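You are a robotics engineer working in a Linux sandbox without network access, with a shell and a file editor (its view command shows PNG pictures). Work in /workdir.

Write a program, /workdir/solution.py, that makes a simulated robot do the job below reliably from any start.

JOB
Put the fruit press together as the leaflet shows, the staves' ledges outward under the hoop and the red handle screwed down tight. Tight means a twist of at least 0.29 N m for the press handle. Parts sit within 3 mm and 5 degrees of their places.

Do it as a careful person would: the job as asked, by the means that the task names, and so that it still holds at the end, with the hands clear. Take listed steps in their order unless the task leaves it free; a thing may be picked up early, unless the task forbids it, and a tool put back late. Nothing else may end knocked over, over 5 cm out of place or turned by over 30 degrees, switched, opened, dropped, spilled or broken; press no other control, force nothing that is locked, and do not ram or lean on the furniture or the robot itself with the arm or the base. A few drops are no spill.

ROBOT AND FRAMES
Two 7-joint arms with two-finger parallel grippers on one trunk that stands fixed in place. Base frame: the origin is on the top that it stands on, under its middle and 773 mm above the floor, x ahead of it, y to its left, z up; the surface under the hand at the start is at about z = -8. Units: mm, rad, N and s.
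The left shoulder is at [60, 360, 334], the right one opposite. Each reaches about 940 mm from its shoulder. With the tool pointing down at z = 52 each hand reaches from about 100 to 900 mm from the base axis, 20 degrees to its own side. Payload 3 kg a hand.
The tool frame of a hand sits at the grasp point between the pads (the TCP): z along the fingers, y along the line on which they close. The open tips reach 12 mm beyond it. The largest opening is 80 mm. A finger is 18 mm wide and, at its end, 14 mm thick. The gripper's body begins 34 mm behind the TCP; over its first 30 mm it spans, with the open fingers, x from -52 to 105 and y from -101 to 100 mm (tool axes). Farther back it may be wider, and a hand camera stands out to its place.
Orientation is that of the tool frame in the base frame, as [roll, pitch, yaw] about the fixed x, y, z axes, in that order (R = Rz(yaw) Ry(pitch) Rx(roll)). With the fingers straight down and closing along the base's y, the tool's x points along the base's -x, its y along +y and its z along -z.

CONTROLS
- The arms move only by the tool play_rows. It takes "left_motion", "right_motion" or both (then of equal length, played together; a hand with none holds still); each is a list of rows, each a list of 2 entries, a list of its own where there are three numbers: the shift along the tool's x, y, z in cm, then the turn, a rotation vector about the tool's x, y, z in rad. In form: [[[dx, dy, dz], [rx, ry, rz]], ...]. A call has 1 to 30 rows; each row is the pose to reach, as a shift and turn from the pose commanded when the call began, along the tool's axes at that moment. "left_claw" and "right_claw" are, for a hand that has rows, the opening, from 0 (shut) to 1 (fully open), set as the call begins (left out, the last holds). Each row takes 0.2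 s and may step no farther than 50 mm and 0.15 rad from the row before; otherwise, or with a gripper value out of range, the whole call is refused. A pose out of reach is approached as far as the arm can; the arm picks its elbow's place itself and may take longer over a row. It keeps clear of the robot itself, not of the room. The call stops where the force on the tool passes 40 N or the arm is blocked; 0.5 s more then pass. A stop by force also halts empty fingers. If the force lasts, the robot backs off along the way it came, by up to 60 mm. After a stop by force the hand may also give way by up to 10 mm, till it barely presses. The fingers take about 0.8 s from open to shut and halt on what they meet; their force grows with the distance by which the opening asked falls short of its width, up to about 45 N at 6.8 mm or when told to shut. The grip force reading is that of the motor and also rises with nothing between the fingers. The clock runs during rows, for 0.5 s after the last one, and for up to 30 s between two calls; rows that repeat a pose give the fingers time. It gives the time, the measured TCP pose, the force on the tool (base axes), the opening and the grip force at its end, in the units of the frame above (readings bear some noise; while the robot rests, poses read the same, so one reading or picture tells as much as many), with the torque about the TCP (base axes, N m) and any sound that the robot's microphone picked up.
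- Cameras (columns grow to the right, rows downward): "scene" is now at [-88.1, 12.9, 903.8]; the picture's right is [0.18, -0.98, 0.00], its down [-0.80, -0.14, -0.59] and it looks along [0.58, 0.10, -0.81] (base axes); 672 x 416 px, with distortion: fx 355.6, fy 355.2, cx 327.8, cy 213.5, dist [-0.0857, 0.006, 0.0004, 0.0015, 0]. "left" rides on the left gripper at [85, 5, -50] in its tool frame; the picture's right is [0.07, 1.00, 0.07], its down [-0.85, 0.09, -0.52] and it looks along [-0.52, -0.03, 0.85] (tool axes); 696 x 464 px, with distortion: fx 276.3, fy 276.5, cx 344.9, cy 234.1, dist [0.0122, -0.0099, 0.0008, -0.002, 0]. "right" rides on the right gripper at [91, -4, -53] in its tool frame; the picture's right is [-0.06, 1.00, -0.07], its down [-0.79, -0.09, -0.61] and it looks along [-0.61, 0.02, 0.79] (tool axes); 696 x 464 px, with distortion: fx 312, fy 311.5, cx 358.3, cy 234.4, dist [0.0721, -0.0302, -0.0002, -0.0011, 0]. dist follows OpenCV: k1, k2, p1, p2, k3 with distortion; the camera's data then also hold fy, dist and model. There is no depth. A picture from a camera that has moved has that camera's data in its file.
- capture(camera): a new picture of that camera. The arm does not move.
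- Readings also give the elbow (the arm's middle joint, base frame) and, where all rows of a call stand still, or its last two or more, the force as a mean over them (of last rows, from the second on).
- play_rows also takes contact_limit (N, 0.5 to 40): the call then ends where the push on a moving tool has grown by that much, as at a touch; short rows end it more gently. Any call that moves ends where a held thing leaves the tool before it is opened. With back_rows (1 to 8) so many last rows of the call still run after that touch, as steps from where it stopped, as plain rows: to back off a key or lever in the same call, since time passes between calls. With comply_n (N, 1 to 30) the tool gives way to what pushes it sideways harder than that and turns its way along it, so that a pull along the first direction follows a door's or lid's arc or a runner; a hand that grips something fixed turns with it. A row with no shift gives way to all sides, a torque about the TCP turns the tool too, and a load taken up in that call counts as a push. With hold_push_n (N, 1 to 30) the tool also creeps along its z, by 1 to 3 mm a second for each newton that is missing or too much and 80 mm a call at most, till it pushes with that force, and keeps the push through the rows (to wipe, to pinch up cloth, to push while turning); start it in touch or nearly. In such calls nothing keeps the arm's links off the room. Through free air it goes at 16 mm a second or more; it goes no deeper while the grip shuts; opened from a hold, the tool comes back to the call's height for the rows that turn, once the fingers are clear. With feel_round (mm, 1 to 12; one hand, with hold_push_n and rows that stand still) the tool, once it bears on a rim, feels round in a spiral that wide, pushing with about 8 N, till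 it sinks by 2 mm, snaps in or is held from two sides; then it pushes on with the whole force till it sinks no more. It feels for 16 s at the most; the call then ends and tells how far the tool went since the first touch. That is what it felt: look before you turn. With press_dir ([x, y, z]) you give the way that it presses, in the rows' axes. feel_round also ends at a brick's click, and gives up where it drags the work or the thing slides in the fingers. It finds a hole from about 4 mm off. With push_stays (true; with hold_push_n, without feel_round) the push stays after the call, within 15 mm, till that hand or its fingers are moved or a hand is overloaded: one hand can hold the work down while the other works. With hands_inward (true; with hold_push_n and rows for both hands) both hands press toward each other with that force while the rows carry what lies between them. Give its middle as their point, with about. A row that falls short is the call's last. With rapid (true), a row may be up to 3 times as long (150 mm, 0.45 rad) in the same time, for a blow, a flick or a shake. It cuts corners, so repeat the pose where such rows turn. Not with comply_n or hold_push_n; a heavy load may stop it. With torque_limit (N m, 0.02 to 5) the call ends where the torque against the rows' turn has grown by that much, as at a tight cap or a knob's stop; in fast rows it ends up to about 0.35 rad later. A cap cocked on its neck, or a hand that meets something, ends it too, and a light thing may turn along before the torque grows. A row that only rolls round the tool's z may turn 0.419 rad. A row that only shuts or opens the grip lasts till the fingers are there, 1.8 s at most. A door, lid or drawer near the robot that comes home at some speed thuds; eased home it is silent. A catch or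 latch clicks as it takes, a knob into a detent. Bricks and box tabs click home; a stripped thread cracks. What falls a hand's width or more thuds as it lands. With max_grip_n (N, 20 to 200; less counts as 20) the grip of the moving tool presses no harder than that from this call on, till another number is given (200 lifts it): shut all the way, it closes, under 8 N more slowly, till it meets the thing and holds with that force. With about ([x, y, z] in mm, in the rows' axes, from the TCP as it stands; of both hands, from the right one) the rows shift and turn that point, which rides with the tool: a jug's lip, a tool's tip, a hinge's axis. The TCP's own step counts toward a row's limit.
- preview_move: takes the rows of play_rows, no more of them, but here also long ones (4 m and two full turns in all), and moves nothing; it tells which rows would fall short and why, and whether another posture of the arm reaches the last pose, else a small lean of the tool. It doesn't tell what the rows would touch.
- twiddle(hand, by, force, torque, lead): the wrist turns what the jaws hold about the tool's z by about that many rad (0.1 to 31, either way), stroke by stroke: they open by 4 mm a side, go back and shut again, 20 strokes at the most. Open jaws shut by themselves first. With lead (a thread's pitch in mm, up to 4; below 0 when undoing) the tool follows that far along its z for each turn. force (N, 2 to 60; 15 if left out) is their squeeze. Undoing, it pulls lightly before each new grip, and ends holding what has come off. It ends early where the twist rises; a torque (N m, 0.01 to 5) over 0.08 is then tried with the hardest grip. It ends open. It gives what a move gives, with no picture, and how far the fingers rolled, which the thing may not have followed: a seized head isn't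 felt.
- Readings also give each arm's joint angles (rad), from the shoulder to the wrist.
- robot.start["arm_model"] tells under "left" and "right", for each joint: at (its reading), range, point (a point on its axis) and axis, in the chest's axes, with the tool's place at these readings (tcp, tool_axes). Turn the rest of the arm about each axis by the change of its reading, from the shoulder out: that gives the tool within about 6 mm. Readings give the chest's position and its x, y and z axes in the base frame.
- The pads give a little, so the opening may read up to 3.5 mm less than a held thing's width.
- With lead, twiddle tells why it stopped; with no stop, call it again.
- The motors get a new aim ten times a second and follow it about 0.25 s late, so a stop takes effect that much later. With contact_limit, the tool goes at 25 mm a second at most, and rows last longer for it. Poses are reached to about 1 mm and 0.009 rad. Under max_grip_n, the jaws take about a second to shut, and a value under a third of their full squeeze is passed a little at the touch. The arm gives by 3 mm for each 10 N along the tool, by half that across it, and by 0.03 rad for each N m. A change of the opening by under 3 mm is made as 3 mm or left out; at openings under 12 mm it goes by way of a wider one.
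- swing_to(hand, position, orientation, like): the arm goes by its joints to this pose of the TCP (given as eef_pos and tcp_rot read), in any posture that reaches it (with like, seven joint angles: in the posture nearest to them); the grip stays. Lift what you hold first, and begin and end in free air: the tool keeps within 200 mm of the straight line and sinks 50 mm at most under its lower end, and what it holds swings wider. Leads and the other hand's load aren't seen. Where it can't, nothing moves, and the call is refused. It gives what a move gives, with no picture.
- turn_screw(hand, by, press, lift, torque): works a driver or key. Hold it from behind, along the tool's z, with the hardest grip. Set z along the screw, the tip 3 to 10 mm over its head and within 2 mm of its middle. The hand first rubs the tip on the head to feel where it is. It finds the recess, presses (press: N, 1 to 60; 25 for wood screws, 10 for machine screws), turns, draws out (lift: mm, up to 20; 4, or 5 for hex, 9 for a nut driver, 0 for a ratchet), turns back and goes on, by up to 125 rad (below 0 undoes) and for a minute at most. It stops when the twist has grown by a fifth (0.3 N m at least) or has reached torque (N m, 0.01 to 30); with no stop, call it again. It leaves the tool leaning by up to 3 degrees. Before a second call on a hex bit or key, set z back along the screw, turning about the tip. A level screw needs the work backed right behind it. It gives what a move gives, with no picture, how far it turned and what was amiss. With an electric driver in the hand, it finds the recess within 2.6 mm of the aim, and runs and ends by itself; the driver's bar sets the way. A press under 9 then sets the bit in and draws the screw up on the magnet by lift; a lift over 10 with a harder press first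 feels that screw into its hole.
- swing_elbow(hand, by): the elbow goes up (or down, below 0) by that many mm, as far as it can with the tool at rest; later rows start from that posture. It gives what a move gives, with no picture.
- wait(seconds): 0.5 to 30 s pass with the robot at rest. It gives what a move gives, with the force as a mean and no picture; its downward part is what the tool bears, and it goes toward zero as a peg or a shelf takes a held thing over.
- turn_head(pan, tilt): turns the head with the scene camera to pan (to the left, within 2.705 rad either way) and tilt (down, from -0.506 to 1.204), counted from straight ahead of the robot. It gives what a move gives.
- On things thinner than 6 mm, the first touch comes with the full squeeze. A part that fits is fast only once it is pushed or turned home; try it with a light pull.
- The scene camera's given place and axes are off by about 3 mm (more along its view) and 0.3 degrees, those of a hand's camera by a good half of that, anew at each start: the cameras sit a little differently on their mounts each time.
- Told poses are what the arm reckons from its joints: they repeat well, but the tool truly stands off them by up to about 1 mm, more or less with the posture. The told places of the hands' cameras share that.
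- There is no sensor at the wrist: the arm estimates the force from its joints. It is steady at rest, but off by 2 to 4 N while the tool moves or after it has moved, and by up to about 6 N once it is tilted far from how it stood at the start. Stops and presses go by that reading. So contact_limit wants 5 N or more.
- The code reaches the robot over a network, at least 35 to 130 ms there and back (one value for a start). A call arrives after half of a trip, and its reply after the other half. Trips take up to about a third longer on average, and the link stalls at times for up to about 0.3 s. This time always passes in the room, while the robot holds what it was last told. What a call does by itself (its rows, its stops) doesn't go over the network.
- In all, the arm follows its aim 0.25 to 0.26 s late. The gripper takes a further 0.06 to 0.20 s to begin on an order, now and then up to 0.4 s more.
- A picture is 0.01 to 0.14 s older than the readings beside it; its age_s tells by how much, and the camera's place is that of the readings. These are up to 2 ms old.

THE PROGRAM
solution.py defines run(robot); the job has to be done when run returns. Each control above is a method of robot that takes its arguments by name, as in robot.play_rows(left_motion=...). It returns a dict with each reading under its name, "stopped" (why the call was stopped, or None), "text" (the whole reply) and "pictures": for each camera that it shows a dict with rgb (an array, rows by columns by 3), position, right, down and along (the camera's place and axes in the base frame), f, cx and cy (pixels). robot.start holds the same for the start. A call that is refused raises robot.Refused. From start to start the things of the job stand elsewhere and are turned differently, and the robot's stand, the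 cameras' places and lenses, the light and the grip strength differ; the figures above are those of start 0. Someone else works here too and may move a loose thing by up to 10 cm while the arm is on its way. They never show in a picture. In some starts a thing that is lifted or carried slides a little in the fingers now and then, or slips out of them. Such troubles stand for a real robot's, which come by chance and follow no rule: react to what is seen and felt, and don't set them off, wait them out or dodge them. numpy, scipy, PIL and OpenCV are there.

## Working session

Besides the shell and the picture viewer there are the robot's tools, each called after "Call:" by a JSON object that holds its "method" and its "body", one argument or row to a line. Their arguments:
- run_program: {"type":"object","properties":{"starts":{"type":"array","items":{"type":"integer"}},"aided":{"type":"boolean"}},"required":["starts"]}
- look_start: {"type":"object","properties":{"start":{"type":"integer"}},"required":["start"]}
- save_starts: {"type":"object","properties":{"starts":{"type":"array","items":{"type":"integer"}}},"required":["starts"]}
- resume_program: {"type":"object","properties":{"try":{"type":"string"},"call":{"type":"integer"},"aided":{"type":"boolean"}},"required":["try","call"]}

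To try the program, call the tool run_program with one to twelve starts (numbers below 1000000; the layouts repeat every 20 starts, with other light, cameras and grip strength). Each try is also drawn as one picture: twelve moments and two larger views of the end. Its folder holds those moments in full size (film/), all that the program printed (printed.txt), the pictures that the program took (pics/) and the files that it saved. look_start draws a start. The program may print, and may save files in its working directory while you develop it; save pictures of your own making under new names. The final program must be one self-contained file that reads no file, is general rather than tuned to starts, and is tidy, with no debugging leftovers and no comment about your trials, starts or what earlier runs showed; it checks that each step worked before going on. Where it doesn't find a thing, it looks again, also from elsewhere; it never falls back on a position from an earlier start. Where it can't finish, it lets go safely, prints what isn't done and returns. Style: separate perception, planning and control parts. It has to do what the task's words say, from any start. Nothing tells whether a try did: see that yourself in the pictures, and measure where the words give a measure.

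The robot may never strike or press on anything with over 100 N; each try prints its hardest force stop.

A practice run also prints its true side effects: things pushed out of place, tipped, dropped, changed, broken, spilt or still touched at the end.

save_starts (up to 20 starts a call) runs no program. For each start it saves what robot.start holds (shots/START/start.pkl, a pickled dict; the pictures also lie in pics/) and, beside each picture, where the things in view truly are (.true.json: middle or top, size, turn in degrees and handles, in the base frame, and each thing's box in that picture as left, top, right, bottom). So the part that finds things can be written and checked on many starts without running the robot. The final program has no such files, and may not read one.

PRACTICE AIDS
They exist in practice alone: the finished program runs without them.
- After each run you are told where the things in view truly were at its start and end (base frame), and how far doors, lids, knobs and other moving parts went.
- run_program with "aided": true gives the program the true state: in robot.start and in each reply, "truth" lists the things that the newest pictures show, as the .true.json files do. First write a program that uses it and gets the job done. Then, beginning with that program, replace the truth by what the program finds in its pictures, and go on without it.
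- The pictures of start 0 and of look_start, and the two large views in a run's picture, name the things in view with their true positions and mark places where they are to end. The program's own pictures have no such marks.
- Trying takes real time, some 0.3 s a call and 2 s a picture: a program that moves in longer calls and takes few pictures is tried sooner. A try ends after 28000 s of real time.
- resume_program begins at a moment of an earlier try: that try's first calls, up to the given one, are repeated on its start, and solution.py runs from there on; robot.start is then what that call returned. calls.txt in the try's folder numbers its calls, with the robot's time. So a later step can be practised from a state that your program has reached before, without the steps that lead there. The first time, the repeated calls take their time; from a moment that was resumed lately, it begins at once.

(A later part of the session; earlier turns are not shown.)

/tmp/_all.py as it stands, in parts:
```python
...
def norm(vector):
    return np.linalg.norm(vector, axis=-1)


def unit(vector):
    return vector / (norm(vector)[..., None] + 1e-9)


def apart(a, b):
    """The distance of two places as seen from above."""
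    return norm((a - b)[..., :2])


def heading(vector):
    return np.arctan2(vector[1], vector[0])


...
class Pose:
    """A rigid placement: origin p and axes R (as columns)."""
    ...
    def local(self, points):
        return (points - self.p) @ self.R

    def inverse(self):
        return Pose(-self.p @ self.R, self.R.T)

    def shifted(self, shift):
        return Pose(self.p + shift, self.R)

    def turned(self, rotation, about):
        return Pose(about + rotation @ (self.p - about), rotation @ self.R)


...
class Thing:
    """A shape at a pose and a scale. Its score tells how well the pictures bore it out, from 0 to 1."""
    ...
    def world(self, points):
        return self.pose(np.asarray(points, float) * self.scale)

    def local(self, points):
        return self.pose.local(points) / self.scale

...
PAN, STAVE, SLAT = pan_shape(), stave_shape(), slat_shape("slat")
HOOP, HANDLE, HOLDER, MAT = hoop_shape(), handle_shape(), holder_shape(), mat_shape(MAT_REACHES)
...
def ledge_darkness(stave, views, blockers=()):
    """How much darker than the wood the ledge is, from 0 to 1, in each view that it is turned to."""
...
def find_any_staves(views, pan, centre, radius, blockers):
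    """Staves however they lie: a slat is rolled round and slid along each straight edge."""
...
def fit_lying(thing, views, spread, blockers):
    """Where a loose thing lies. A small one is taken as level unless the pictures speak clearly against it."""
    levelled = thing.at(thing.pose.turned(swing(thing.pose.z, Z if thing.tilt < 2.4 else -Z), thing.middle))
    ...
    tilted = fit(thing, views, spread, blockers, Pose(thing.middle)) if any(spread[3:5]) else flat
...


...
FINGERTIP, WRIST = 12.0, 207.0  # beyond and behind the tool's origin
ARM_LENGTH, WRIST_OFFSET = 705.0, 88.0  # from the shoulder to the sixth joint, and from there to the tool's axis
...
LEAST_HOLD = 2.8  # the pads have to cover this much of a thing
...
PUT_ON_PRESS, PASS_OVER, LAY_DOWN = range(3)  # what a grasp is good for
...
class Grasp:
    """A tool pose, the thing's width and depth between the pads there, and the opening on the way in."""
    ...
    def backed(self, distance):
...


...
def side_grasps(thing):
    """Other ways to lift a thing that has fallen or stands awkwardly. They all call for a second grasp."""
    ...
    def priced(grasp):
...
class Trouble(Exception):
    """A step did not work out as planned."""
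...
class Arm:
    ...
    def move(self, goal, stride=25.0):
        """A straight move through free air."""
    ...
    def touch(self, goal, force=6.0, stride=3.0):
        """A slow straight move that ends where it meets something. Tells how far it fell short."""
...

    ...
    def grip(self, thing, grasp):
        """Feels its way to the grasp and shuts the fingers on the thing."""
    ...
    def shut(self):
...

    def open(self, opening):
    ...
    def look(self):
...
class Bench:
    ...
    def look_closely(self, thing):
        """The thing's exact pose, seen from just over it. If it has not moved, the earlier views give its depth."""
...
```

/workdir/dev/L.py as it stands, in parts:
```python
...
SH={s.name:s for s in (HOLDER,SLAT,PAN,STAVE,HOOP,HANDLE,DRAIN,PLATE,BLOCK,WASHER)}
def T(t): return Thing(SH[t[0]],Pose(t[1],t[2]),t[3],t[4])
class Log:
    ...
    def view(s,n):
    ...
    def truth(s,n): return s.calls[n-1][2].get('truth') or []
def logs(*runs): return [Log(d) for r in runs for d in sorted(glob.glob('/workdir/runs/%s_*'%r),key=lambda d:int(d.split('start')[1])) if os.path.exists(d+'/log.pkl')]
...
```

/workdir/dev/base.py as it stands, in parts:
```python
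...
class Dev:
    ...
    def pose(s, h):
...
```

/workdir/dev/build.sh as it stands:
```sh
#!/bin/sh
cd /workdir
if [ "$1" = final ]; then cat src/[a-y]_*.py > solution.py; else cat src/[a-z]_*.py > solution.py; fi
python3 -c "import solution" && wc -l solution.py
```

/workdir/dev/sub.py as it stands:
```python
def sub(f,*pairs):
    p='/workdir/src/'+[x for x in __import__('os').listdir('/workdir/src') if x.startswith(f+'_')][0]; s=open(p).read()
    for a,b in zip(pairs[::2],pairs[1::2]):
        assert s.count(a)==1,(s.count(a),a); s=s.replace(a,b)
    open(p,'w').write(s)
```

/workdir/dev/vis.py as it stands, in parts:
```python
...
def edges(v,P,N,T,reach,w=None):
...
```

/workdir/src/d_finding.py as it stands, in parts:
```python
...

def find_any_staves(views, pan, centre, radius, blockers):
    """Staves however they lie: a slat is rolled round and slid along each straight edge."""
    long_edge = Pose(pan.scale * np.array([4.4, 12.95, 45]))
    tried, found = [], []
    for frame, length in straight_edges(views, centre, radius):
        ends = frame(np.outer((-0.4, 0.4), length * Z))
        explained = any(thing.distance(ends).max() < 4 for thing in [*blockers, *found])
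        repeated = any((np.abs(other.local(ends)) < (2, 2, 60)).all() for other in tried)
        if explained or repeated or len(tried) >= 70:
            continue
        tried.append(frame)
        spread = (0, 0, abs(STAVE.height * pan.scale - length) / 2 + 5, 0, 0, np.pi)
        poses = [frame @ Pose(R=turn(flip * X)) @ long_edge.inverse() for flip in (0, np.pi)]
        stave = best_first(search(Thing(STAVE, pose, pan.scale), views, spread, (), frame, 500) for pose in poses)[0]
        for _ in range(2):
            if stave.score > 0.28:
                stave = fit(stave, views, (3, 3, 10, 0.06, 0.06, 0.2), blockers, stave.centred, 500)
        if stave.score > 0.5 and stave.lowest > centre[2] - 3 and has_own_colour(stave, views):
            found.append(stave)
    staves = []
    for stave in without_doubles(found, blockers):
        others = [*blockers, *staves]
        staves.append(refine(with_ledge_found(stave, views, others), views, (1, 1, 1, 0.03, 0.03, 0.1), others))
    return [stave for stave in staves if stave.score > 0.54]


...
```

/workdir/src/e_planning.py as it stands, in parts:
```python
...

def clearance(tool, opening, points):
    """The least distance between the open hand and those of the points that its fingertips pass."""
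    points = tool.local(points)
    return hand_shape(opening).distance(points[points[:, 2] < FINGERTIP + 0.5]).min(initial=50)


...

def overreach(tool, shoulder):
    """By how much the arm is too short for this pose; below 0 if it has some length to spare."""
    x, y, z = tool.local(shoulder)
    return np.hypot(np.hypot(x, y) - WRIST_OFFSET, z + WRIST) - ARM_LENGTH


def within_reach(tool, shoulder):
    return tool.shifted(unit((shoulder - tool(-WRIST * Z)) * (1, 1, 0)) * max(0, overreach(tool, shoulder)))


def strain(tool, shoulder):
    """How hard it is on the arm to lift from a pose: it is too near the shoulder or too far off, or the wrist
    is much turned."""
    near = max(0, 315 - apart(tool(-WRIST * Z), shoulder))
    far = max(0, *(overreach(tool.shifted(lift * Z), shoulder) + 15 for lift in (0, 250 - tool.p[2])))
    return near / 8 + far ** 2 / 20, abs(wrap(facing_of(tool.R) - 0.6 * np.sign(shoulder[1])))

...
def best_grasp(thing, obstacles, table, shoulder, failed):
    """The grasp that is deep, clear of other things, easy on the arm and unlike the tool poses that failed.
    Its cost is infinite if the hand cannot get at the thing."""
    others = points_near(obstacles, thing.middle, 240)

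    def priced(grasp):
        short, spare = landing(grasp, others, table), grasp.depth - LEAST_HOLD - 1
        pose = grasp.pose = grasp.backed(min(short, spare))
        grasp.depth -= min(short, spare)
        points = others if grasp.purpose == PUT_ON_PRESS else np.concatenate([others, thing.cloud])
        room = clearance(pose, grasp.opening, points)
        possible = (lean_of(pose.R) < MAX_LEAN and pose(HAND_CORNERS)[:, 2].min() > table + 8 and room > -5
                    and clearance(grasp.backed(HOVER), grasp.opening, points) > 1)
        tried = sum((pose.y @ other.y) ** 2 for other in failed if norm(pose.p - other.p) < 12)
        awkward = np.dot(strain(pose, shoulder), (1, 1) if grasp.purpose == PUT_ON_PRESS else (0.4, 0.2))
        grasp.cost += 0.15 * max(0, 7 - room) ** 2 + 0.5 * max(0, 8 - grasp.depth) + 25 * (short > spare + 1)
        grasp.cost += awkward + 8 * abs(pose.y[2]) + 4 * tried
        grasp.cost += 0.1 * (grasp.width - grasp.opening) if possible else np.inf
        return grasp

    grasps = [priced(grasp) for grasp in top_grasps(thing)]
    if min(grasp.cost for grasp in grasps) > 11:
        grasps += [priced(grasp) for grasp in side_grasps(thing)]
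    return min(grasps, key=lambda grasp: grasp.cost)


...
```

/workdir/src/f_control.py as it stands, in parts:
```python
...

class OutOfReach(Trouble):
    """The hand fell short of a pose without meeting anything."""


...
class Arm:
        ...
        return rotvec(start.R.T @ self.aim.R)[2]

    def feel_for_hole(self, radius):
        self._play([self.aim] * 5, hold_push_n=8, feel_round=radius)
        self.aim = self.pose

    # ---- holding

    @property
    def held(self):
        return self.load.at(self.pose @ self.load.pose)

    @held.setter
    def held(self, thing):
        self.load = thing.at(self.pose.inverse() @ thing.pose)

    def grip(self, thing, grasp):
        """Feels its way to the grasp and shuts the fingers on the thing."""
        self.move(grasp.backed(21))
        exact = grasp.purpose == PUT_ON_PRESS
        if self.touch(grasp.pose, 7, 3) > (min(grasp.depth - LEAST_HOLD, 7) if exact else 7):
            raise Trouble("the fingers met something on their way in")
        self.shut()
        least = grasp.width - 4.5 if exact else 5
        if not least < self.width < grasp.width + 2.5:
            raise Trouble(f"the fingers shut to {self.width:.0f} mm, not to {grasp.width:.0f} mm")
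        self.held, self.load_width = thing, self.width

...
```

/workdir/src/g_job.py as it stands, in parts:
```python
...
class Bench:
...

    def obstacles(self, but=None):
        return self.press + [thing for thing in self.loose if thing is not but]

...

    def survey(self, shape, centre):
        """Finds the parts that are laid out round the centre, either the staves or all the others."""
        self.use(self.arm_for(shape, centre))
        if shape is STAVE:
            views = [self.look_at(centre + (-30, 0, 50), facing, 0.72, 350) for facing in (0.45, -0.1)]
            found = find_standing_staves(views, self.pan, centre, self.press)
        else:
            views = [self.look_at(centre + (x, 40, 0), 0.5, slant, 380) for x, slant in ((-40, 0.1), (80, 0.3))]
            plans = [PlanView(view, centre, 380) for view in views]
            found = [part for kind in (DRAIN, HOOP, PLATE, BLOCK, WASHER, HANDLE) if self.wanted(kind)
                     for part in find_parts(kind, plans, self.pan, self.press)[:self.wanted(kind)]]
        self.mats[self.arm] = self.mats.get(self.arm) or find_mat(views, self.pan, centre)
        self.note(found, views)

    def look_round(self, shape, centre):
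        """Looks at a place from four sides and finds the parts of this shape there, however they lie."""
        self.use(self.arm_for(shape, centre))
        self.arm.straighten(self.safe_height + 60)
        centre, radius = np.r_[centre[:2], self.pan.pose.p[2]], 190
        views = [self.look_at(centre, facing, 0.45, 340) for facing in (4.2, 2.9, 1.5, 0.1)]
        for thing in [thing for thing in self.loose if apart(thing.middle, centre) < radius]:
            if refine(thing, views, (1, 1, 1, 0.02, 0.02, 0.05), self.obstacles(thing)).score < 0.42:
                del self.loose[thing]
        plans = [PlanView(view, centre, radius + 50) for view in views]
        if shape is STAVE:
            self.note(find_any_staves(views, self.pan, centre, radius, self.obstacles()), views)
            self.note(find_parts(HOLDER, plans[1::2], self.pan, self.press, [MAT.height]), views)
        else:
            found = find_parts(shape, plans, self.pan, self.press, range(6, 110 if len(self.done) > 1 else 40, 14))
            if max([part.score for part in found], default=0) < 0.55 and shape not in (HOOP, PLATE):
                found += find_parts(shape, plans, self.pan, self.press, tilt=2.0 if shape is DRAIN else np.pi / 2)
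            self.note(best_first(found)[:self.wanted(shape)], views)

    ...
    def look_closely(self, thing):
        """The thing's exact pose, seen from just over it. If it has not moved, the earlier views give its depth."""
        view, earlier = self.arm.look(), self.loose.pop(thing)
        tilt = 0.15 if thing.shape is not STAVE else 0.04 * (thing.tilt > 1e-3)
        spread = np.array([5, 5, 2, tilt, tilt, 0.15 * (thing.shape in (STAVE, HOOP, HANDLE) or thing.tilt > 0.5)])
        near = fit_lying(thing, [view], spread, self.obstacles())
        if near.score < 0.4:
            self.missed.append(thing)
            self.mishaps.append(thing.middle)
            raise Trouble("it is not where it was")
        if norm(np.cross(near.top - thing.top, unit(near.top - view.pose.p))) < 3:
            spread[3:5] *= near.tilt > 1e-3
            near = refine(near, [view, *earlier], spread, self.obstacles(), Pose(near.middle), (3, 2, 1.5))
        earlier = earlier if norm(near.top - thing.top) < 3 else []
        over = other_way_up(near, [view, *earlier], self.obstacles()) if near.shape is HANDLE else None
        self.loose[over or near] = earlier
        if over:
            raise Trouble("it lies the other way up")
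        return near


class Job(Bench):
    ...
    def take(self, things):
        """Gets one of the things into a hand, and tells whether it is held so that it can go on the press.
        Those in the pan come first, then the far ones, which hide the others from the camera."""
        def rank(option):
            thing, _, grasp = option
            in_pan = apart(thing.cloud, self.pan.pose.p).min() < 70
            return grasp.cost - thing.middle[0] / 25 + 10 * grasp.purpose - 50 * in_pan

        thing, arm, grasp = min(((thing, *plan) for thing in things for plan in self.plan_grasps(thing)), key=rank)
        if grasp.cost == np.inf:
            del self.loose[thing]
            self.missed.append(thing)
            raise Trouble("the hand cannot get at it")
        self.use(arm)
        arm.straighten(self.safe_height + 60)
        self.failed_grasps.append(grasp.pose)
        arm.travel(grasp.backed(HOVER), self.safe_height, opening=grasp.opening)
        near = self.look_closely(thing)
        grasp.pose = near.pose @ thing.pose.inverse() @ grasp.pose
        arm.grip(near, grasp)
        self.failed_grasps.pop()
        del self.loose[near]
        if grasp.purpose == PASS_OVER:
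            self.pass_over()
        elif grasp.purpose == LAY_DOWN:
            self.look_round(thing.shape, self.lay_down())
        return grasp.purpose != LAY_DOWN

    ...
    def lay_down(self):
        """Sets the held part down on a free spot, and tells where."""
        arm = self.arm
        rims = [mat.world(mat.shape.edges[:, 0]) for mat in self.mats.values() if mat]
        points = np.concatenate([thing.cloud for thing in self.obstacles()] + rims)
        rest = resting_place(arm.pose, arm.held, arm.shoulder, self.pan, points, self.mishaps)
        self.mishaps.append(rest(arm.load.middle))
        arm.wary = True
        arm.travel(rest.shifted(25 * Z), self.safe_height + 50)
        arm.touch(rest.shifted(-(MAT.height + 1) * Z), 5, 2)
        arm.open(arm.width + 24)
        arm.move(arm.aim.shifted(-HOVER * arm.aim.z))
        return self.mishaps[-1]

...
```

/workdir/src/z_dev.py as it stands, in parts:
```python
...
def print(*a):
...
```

View /workdir/v/a.png

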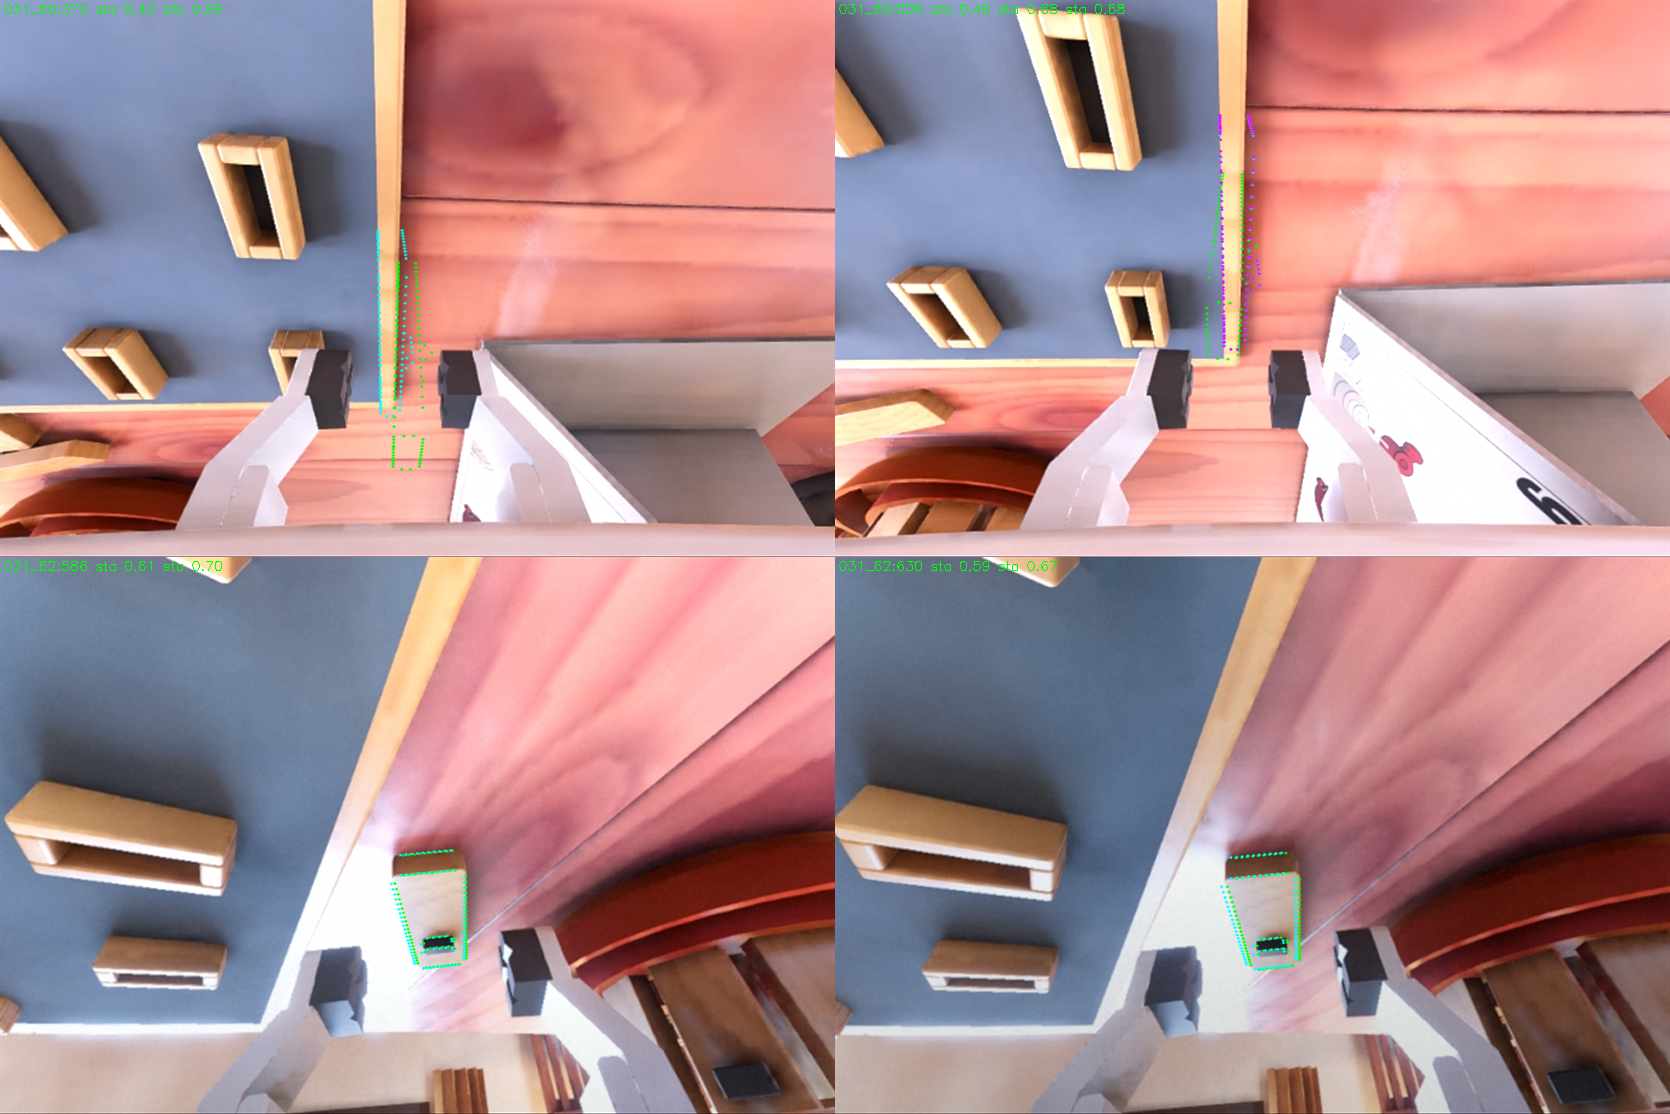

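```bash
cd /workdir/dev && python3 - <<'E'
from sub import sub
sub('e','''def clearance(''','''def ledge_grasps(stave):
    """Holds on the ledge of a stave that lies on its back, for which the fingers need no room beside it."""
    place = stave.world((4.4, 0, 56)) + (FINGERTIP + 0.7) * stave.pose.x
    for end in (-1, 1):
        yield Grasp(Pose(place, stave.pose.R @ np.transpose([end * Y, -end * Z, -X])), 7, 4.2, 21, LAY_DOWN, 19)


def clearance(''',
'''        grasps += [priced(grasp) for grasp in side_grasps(thing)]
''','''        grasps += map(priced, [*side_grasps(thing), *(ledge_grasps(thing) if thing.shape is STAVE else ())])
''',
'''def overreach(tool, shoulder):
    """By how much the arm is too short for this pose; below 0 if it has some length to spare."""
    x, y, z = tool.local(shoulder)
    return np.hypot(np.hypot(x, y) - WRIST_OFFSET, z + WRIST) - ARM_LENGTH


def within_reach(tool, shoulder):
    return tool.shifted(unit((shoulder - tool(-WRIST * Z)) * (1, 1, 0)) * max(0, overreach(tool, shoulder)))


def strain(tool, shoulder):
    """How hard it is on the arm to lift from a pose: it is too near the shoulder or too far off, or the wrist
    is much turned."""
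    near = max(0, 315 - apart(tool(-WRIST * Z), shoulder))
    far = max(0, *(overreach(tool.shifted(lift * Z), shoulder) + 15 for lift in (0, 250 - tool.p[2])))
    return near / 8 + far ** 2 / 20, abs(''','''def arm_line(tool, shoulder):
    """The way from the shoulder to the sixth joint, along and across the tool's axis."""
    x, y, z = tool.local(shoulder)
    return np.array([-z - WRIST, np.hypot(x, y) - WRIST_OFFSET])


def within_reach(tool, shoulder):
    """The pose, drawn toward the shoulder if the arm is too short for it."""
    inward = unit((shoulder - tool(-WRIST * Z)) * (1, 1, 0))
    return tool.shifted(inward * max(0, norm(arm_line(tool, shoulder)) - ARM_LENGTH))


def strain(tool, shoulder):
    """How hard it is on the arm to lift from a pose: first for its reach, then for the turn of its wrist."""
    near = max(0, 315 - apart(tool(-WRIST * Z), shoulder))
    far = max(norm(arm_line(tool.shifted(lift * Z), shoulder)) for lift in (0, 250 - tool.p[2])) + 15 - ARM_LENGTH
    bent_back = max(0, 0.95 - heading(arm_line(tool, shoulder)))
    return near / 8 + max(0, far) ** 2 / 20 + 50 * bent_back, abs(''')
sub('f','''        self.move(grasp.backed(21))
        exact = grasp.purpose == PUT_ON_PRESS
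        if self.touch(grasp.pose, 7, 3) > (min(grasp.depth - LEAST_HOLD, 7) if exact else 7):
            raise Trouble("the fingers met something on their way in")
        self.shut()
        least = grasp.width - 4.5 if exact else 5
        if not least < self.width < grasp.width + 2.5:
''','''        if grasp.purpose == PUT_ON_PRESS:
            goal, leeway, least = grasp.pose, min(grasp.depth - LEAST_HOLD, 7), grasp.width - 4.5
        else:
            goal, leeway, least = grasp.backed(-1.5), np.clip(grasp.depth - 1, 4.5, 8), 4
        for narrowed in (False, True):
            self.move(grasp.backed(21))
            if narrowed:
                self.open(grasp.width + 4)
            if self.touch(goal, 7, 3) < leeway:
                break
        else:
            raise Trouble("the fingers met something on their way in")
        self.shut()
        if self.width < 4:
            raise Missed("the fingers shut on nothing")
        if not least < self.width < grasp.width + 2.5:
''',
'''class OutOfReach(''','''class Missed(Trouble):
    """A thing is not where it was thought to lie."""


class OutOfReach(''')
sub('d','''def find_any_staves(views, pan, centre, radius, blockers):
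    """Staves however they lie: a slat is rolled round and slid along each straight edge."""
''','''def find_any_staves(views, pan, centre, radius, blockers, rims):
    """Staves however they lie: a slat is rolled round and slid along each straight edge but the mats' rims."""
''',
'''        if explained or repeated or len(tried) >= 70:
''','''        on_rim = all(norm(rims - end).min(initial=np.inf) < 11 for end in ends)
        if explained or repeated or on_rim or len(tried) >= 70:
''',
'''    return [stave for stave in staves if stave.score > 0.54]
''','''    return [stave for stave in staves if stave.score > 0.54]
''')
sub('g','''    def obstacles(self''','''    @property
    def rims(self):
        return np.reshape([mat.world(mat.shape.edges[:, 0]) for mat in self.mats.values() if mat], (-1, 3))

    def obstacles(self''',
'''centre, radius, self.obstacles()), views)''','''centre, radius, self.obstacles(), self.rims), views)''',
'''        rims = [mat.world(mat.shape.edges[:, 0]) for mat in self.mats.values() if mat]
        points = np.concatenate([thing.cloud for thing in self.obstacles()] + rims)
''','''        points = np.concatenate([self.rims, *(thing.cloud for thing in self.obstacles())])
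''',
'''        view, earlier = self.arm.look(), self.loose.pop(thing)
''','''        view, earlier = self.arm.look(), self.loose[thing]
''',
'''        near = fit_lying(thing, [view], spread, self.obstacles())
        if near.score < 0.4:
            self.missed.append(thing)
            self.mishaps.append(thing.middle)
            raise Trouble("it is not where it was")
''','''        others = self.obstacles(thing)
        near = fit_lying(thing, [view], spread, others)
        if near.score < 0.4:
            raise Missed("it is not where it was")
''',
'''spread, self.obstacles(), Pose(near.middle)''','''spread, others, Pose(near.middle)''',
'''[view, *earlier], self.obstacles()) if near.shape is HANDLE else None
''','''[view, *earlier], others) if near.shape is HANDLE else None
        del self.loose[thing]
''',
'''    def survey(self''','''    def forget(self, thing):
        del self.loose[thing]
        self.missed.append(thing)
        self.mishaps.append(thing.middle)

    def survey(self''',
'''            del self.loose[thing]
            self.missed.append(thing)
            raise Trouble("the hand cannot get at it")
''','''            self.forget(thing)
            raise Trouble("the hand cannot get at it")
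''',
'''        near = self.look_closely(thing)
        grasp.pose = near.pose @ thing.pose.inverse() @ grasp.pose
        arm.grip(near, grasp)
        self.failed_grasps.pop()
        del self.loose[near]
''','''        try:
            on_thing = thing.pose.inverse() @ grasp.pose
            thing = self.look_closely(thing)
            grasp.pose = thing.pose @ on_thing
            arm.grip(thing, grasp)
        except Missed:
            self.forget(thing)
            raise
        self.failed_grasps.pop()
        del self.loose[thing]
''')
E
./build.sh; cat > t34.py <<'E'
# staves found by find_any_staves in logged runs vs truth, with ledge darkness
from L import *
for l in logs(*sys.argv[1:]):
    seen=set(); out=[]
    for f in l.fits:
        if f[1]=='find_any_staves' and f[4][4]>.54:
            t=T(f[4]); out.append((f,t))
    last={}
    for f,t in out:
        k=[k for k in last if k[0]==f[0] and norm(last[k][1].middle-t.middle)<6]
        last[k[0] if k else (f[0],len(last))]=(f,t)
    S=[]
    for f,t in last.values():
        TT=[x for k in f[2] for x in l.truth(k) if 'stave' in x['name']]
        d=min([norm(t.middle-x['centre']) for x in TT]+[999]); V=[l.view(n) for n in f[2]]
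        dk=ledge_darkness(t,V,[T(b) for b in f[5] if b[0] in SH])
        S.append('%s%d:%.2f/%s'%('PH%.0f@'%d if d>6 else '',f[0],t.score,'%.2f'%max(dk) if dk else 'n(x%.1f)'%t.pose.x[2]))
    print(l.name,' '.join(S))
E
python3 t34.py 031
```

```text
1943 solution.py
031_60 101:0.78/0.73 101:0.84/n(x-0.0) 101:0.59/0.22 101:0.61/-0.04 PH14@101:0.56/-0.12 125:0.72/0.67 125:0.73/-0.01 125:0.68/n(x0.0) 125:0.70/n(x0.0) 205:0.78/0.70 PH66@205:0.57/0.55 PH47@205:0.56/0.36 229:0.71/0.73 PH64@229:0.73/0.52 229:0.69/0.70 229:0.65/0.65 253:0.77/n(x0.0) 253:0.74/0.74 PH9@253:0.54/0.55 277:0.77/n(x-1.0) PH10@277:0.61/0.54 277:0.76/n(x0.0) 460:0.81/0.72 460:0.72/n(x1.0) 460:0.66/-0.08 460:0.60/0.38 PH44@460:0.71/n(x0.1) 637:0.84/n(x-1.0) 637:0.57/0.70
031_61 83:0.83/n(x-1.0) PH65@83:0.55/0.43 107:0.80/n(x-1.0) PH82@107:0.56/0.42 150:0.79/n(x-1.0) 150:0.76/0.73 150:0.65/n(x-0.0) 150:0.58/0.71 PH69@150:0.59/0.48 193:0.78/n(x-1.0) 193:0.78/0.74 218:0.77/0.71 218:0.62/-0.14 262:0.69/0.76 PH61@262:0.60/0.60 262:0.79/n(x-1.0) 262:0.60/0.64 414:0.79/0.69 414:0.79/n(x-1.0) 414:0.77/n(x-1.0) PH193@414:0.57/-0.61 414:0.67/0.20 414:0.71/n(x0.0) 414:0.68/n(x-1.0) PH48@414:0.54/0.07 PH59@414:0.60/-0.26 493:0.79/0.69 493:0.65/0.01 493:0.67/n(x-0.9) PH167@520:0.57/0.54 520:0.81/0.69 PH152@520:0.58/0.55 548:0.79/n(x-1.0) 548:0.72/0.70 651:0.81/0.70 PH100@651:0.57/0.53 719:0.80/n(x-1.0) 719:0.54/0.63 719:0.69/0.15 746:0.78/n(x-1.0) 746:0.70/0.17
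031_62 84:0.64/0.72 84:0.63/-0.04 84:0.64/n(x0.0) 84:0.64/0.18 127:0.76/0.72 127:0.79/n(x-0.0) PH67@127:0.55/0.26 127:0.61/-0.05 127:0.66/-0.05 151:0.70/0.72 244:0.88/0.71 PH70@244:0.55/0.35 268:0.75/0.73 268:0.58/0.37 PH64@268:0.61/0.28 PH67@268:0.62/0.34 268:0.65/0.02 PH12@268:0.56/-0.20 365:0.69/0.72 365:0.56/n(x-0.5) 421:0.70/0.76 PH80@421:0.54/0.39 PH6@421:0.55/n(x1.0) PH7@421:0.72/n(x-1.0)
031_63 119:0.76/0.69 119:0.59/0.11 143:0.61/n(x1.0) 143:0.66/0.81 168:0.88/n(x-1.0) PH57@168:0.56/0.13 PH63@168:0.54/0.14 PH69@168:0.58/0.52 PH10@168:0.58/n(x-1.0) 192:0.69/0.76 192:0.60/n(x-0.0) 235:0.69/0.76 PH79@235:0.56/0.23 235:0.62/-0.09 235:0.55/n(x0.0) 235:0.71/n(x-1.0) 259:0.68/0.73
031_64 85:0.76/0.74 85:0.75/n(x0.0) PH122@85:0.59/n(x0.7) 129:0.90/n(x-1.0) PH70@129:0.61/0.30 PH116@129:0.55/n(x0.6) 153:0.89/n(x-0.9) 153:0.55/n(x-0.0) 177:0.86/n(x-1.0) 177:0.82/0.71 PH73@177:0.56/0.57 PH75@177:0.54/0.53 PH71@177:0.57/0.34 PH71@177:0.54/0.43 PH34@201:0.55/-1.38 PH73@201:0.57/0.55 201:0.78/0.72 225:0.86/0.73 PH71@225:0.58/0.57 PH76@225:0.60/0.57 PH75@225:0.57/0.59 PH85@285:0.58/0.34 PH70@285:0.57/0.55 285:0.67/0.03 285:0.82/n(x-1.0) 285:0.70/0.76 PH12@285:0.62/n(x-1.0) 285:0.74/n(x-1.0) 470:0.87/n(x-1.0) 470:0.64/-0.26 470:0.56/-0.05 PH8@470:0.55/n(x-0.8) 535:0.83/0.70 535:0.80/n(x-0.0) 535:0.60/-0.14 535:0.55/-0.22 535:0.60/-0.03 PH8@535:0.54/0.59
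031_65 83:0.72/0.69 83:0.61/0.04 107:0.79/0.74 107:0.57/-0.02 151:0.81/0.70 151:0.64/0.75 176:0.59/0.56 176:0.73/0.65 176:0.55/-0.07 176:0.66/n(x-0.0) 258:0.72/0.70 PH7@258:0.58/n(x-1.0) 351:0.78/0.72
```

```bash
cd /workdir/dev && cat > t35.py <<'E'
from L import *
from multiprocessing import Pool
cv2.setNumThreads(1)
J=[]
for l in logs(*sys.argv[1:]):
    seen=set()
    for f in l.fits:
        if f[1]=='find_any_staves' and f[0] not in seen: seen.add(f[0]); J.append((l.d,f))
def one(j):
    l=Log(j[0]); f=j[1]; V=[l.view(n) for n in f[2]]; B=[T(b) for b in f[5]]; pan=B[0]
    rims=np.concatenate([Thing(MAT,Pose(*g[4][1:3]),g[4][3]).world(MAT.edges[:,0]) for g in l.fits if g[1]=='find_mat'])
    c=np.mean([v.pose.p for v in V],0); c[2]=pan.pose.p[2]
    F=find_any_staves(V,pan,c,190,B,rims); S=[]
    TT=list({str(x['centre']):x for k in f[2] for x in l.truth(k) if 'stave' in x['name']}.values())
    for t in F:
        d=min([norm(t.middle-x['centre']) for x in TT]+[999]); dk=ledge_darkness(t,V,B)
        S.append('%s%.2f/%s'%('PH%.0f@%s t%.0f '%(d,np.round(t.middle-pan.pose.p),np.degrees(t.tilt)) if d>6 else '',t.score,'%.2f'%max(dk) if dk else 'n(x%.1f)'%t.pose.x[2]))
    miss=[(x['tilt'],round(norm((x['centre']-c)[:2]))) for x in TT if all(norm(g.middle-x['centre'])>6 for g in F+B)]
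    return '%s:%d %s%s'%(l.name[4:],f[0],' '.join(S),(' MISS%s'%miss)*bool(miss))
if __name__=='__main__': print(' | '.join(Pool(2).map(one,J,1)))
E
time python3 t35.py 031
```

```text
Still running in the background as job /tmp/bash_jobs.1000/5204cc0794c8 (pid 7091).
```

```bash
cat /tmp/bash_jobs.1000/5204cc0794c8/stdout /tmp/bash_jobs.1000/5204cc0794c8/stderr
```

```text
60:101 0.78/0.73 | 60:125 0.72/0.67 | 60:205 0.78/0.70 | 60:229 0.69/0.70 | 60:253 0.74/0.74 | 60:277 0.77/n(x-1.0) | 60:460 0.81/0.72 | 60:637 0.84/n(x-1.0) | 61:83 0.83/n(x-1.0) | 61:107 0.80/n(x-1.0) | 61:150 0.79/n(x-1.0) 0.76/0.73 0.58/0.71 MISS[(80, 44)] | 61:193 0.78/0.74 0.78/n(x-1.0) MISS[(81, 140)] | 61:218 0.77/0.71 MISS[(81, 221)] | 61:262 0.79/n(x-1.0) 0.69/0.76 MISS[(81, 154)] | 61:414 0.79/0.69 0.77/n(x-1.0) 0.72/0.76 | 61:493 0.79/0.69 0.73/0.69 | 61:520 0.81/0.69 MISS[(74, 338)] | 61:548 0.79/n(x-1.0) 0.72/0.70 | 61:651 0.81/0.70 | 61:719 0.80/n(x-1.0) | 61:746 0.78/n(x-1.0) | 62:84 0.64/0.72 | 62:127 0.76/0.72 | 62:151 0.70/0.72 | 62:244 0.88/0.71 | 62:268 0.75/0.73 | 62:365 0.69/0.72 | 62:421 0.70/0.76 | 63:119 0.76/0.69 | 63:143 0.66/0.81 | 63:168 0.88/n(x-1.0) | 63:192 0.69/0.76 | 63:235 0.69/0.76 | 63:259 0.68/0.73 | 64:85 0.76/0.74 | 64:129 0.90/n(x-1.0) | 64:153 0.89/n(x-0.9) | 64:177 0.86/n(x-1.0) 0.82/0.71 | 64:201 0.78/0.72 | 64:225 0.86/0.73 | 64:285 0.70/0.76 | 64:470 0.87/n(x-1.0) | 64:535 0.83/0.70 | 65:83 0.72/0.69 | 65:107 0.79/0.74 | 65:151 0.81/0.70 | 65:176 0.73/0.65 | 65:258 0.72/0.70 | 65:351 0.78/0.72

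real	13m57.075s
user	27m0.991s
sys	0m1.391s
```

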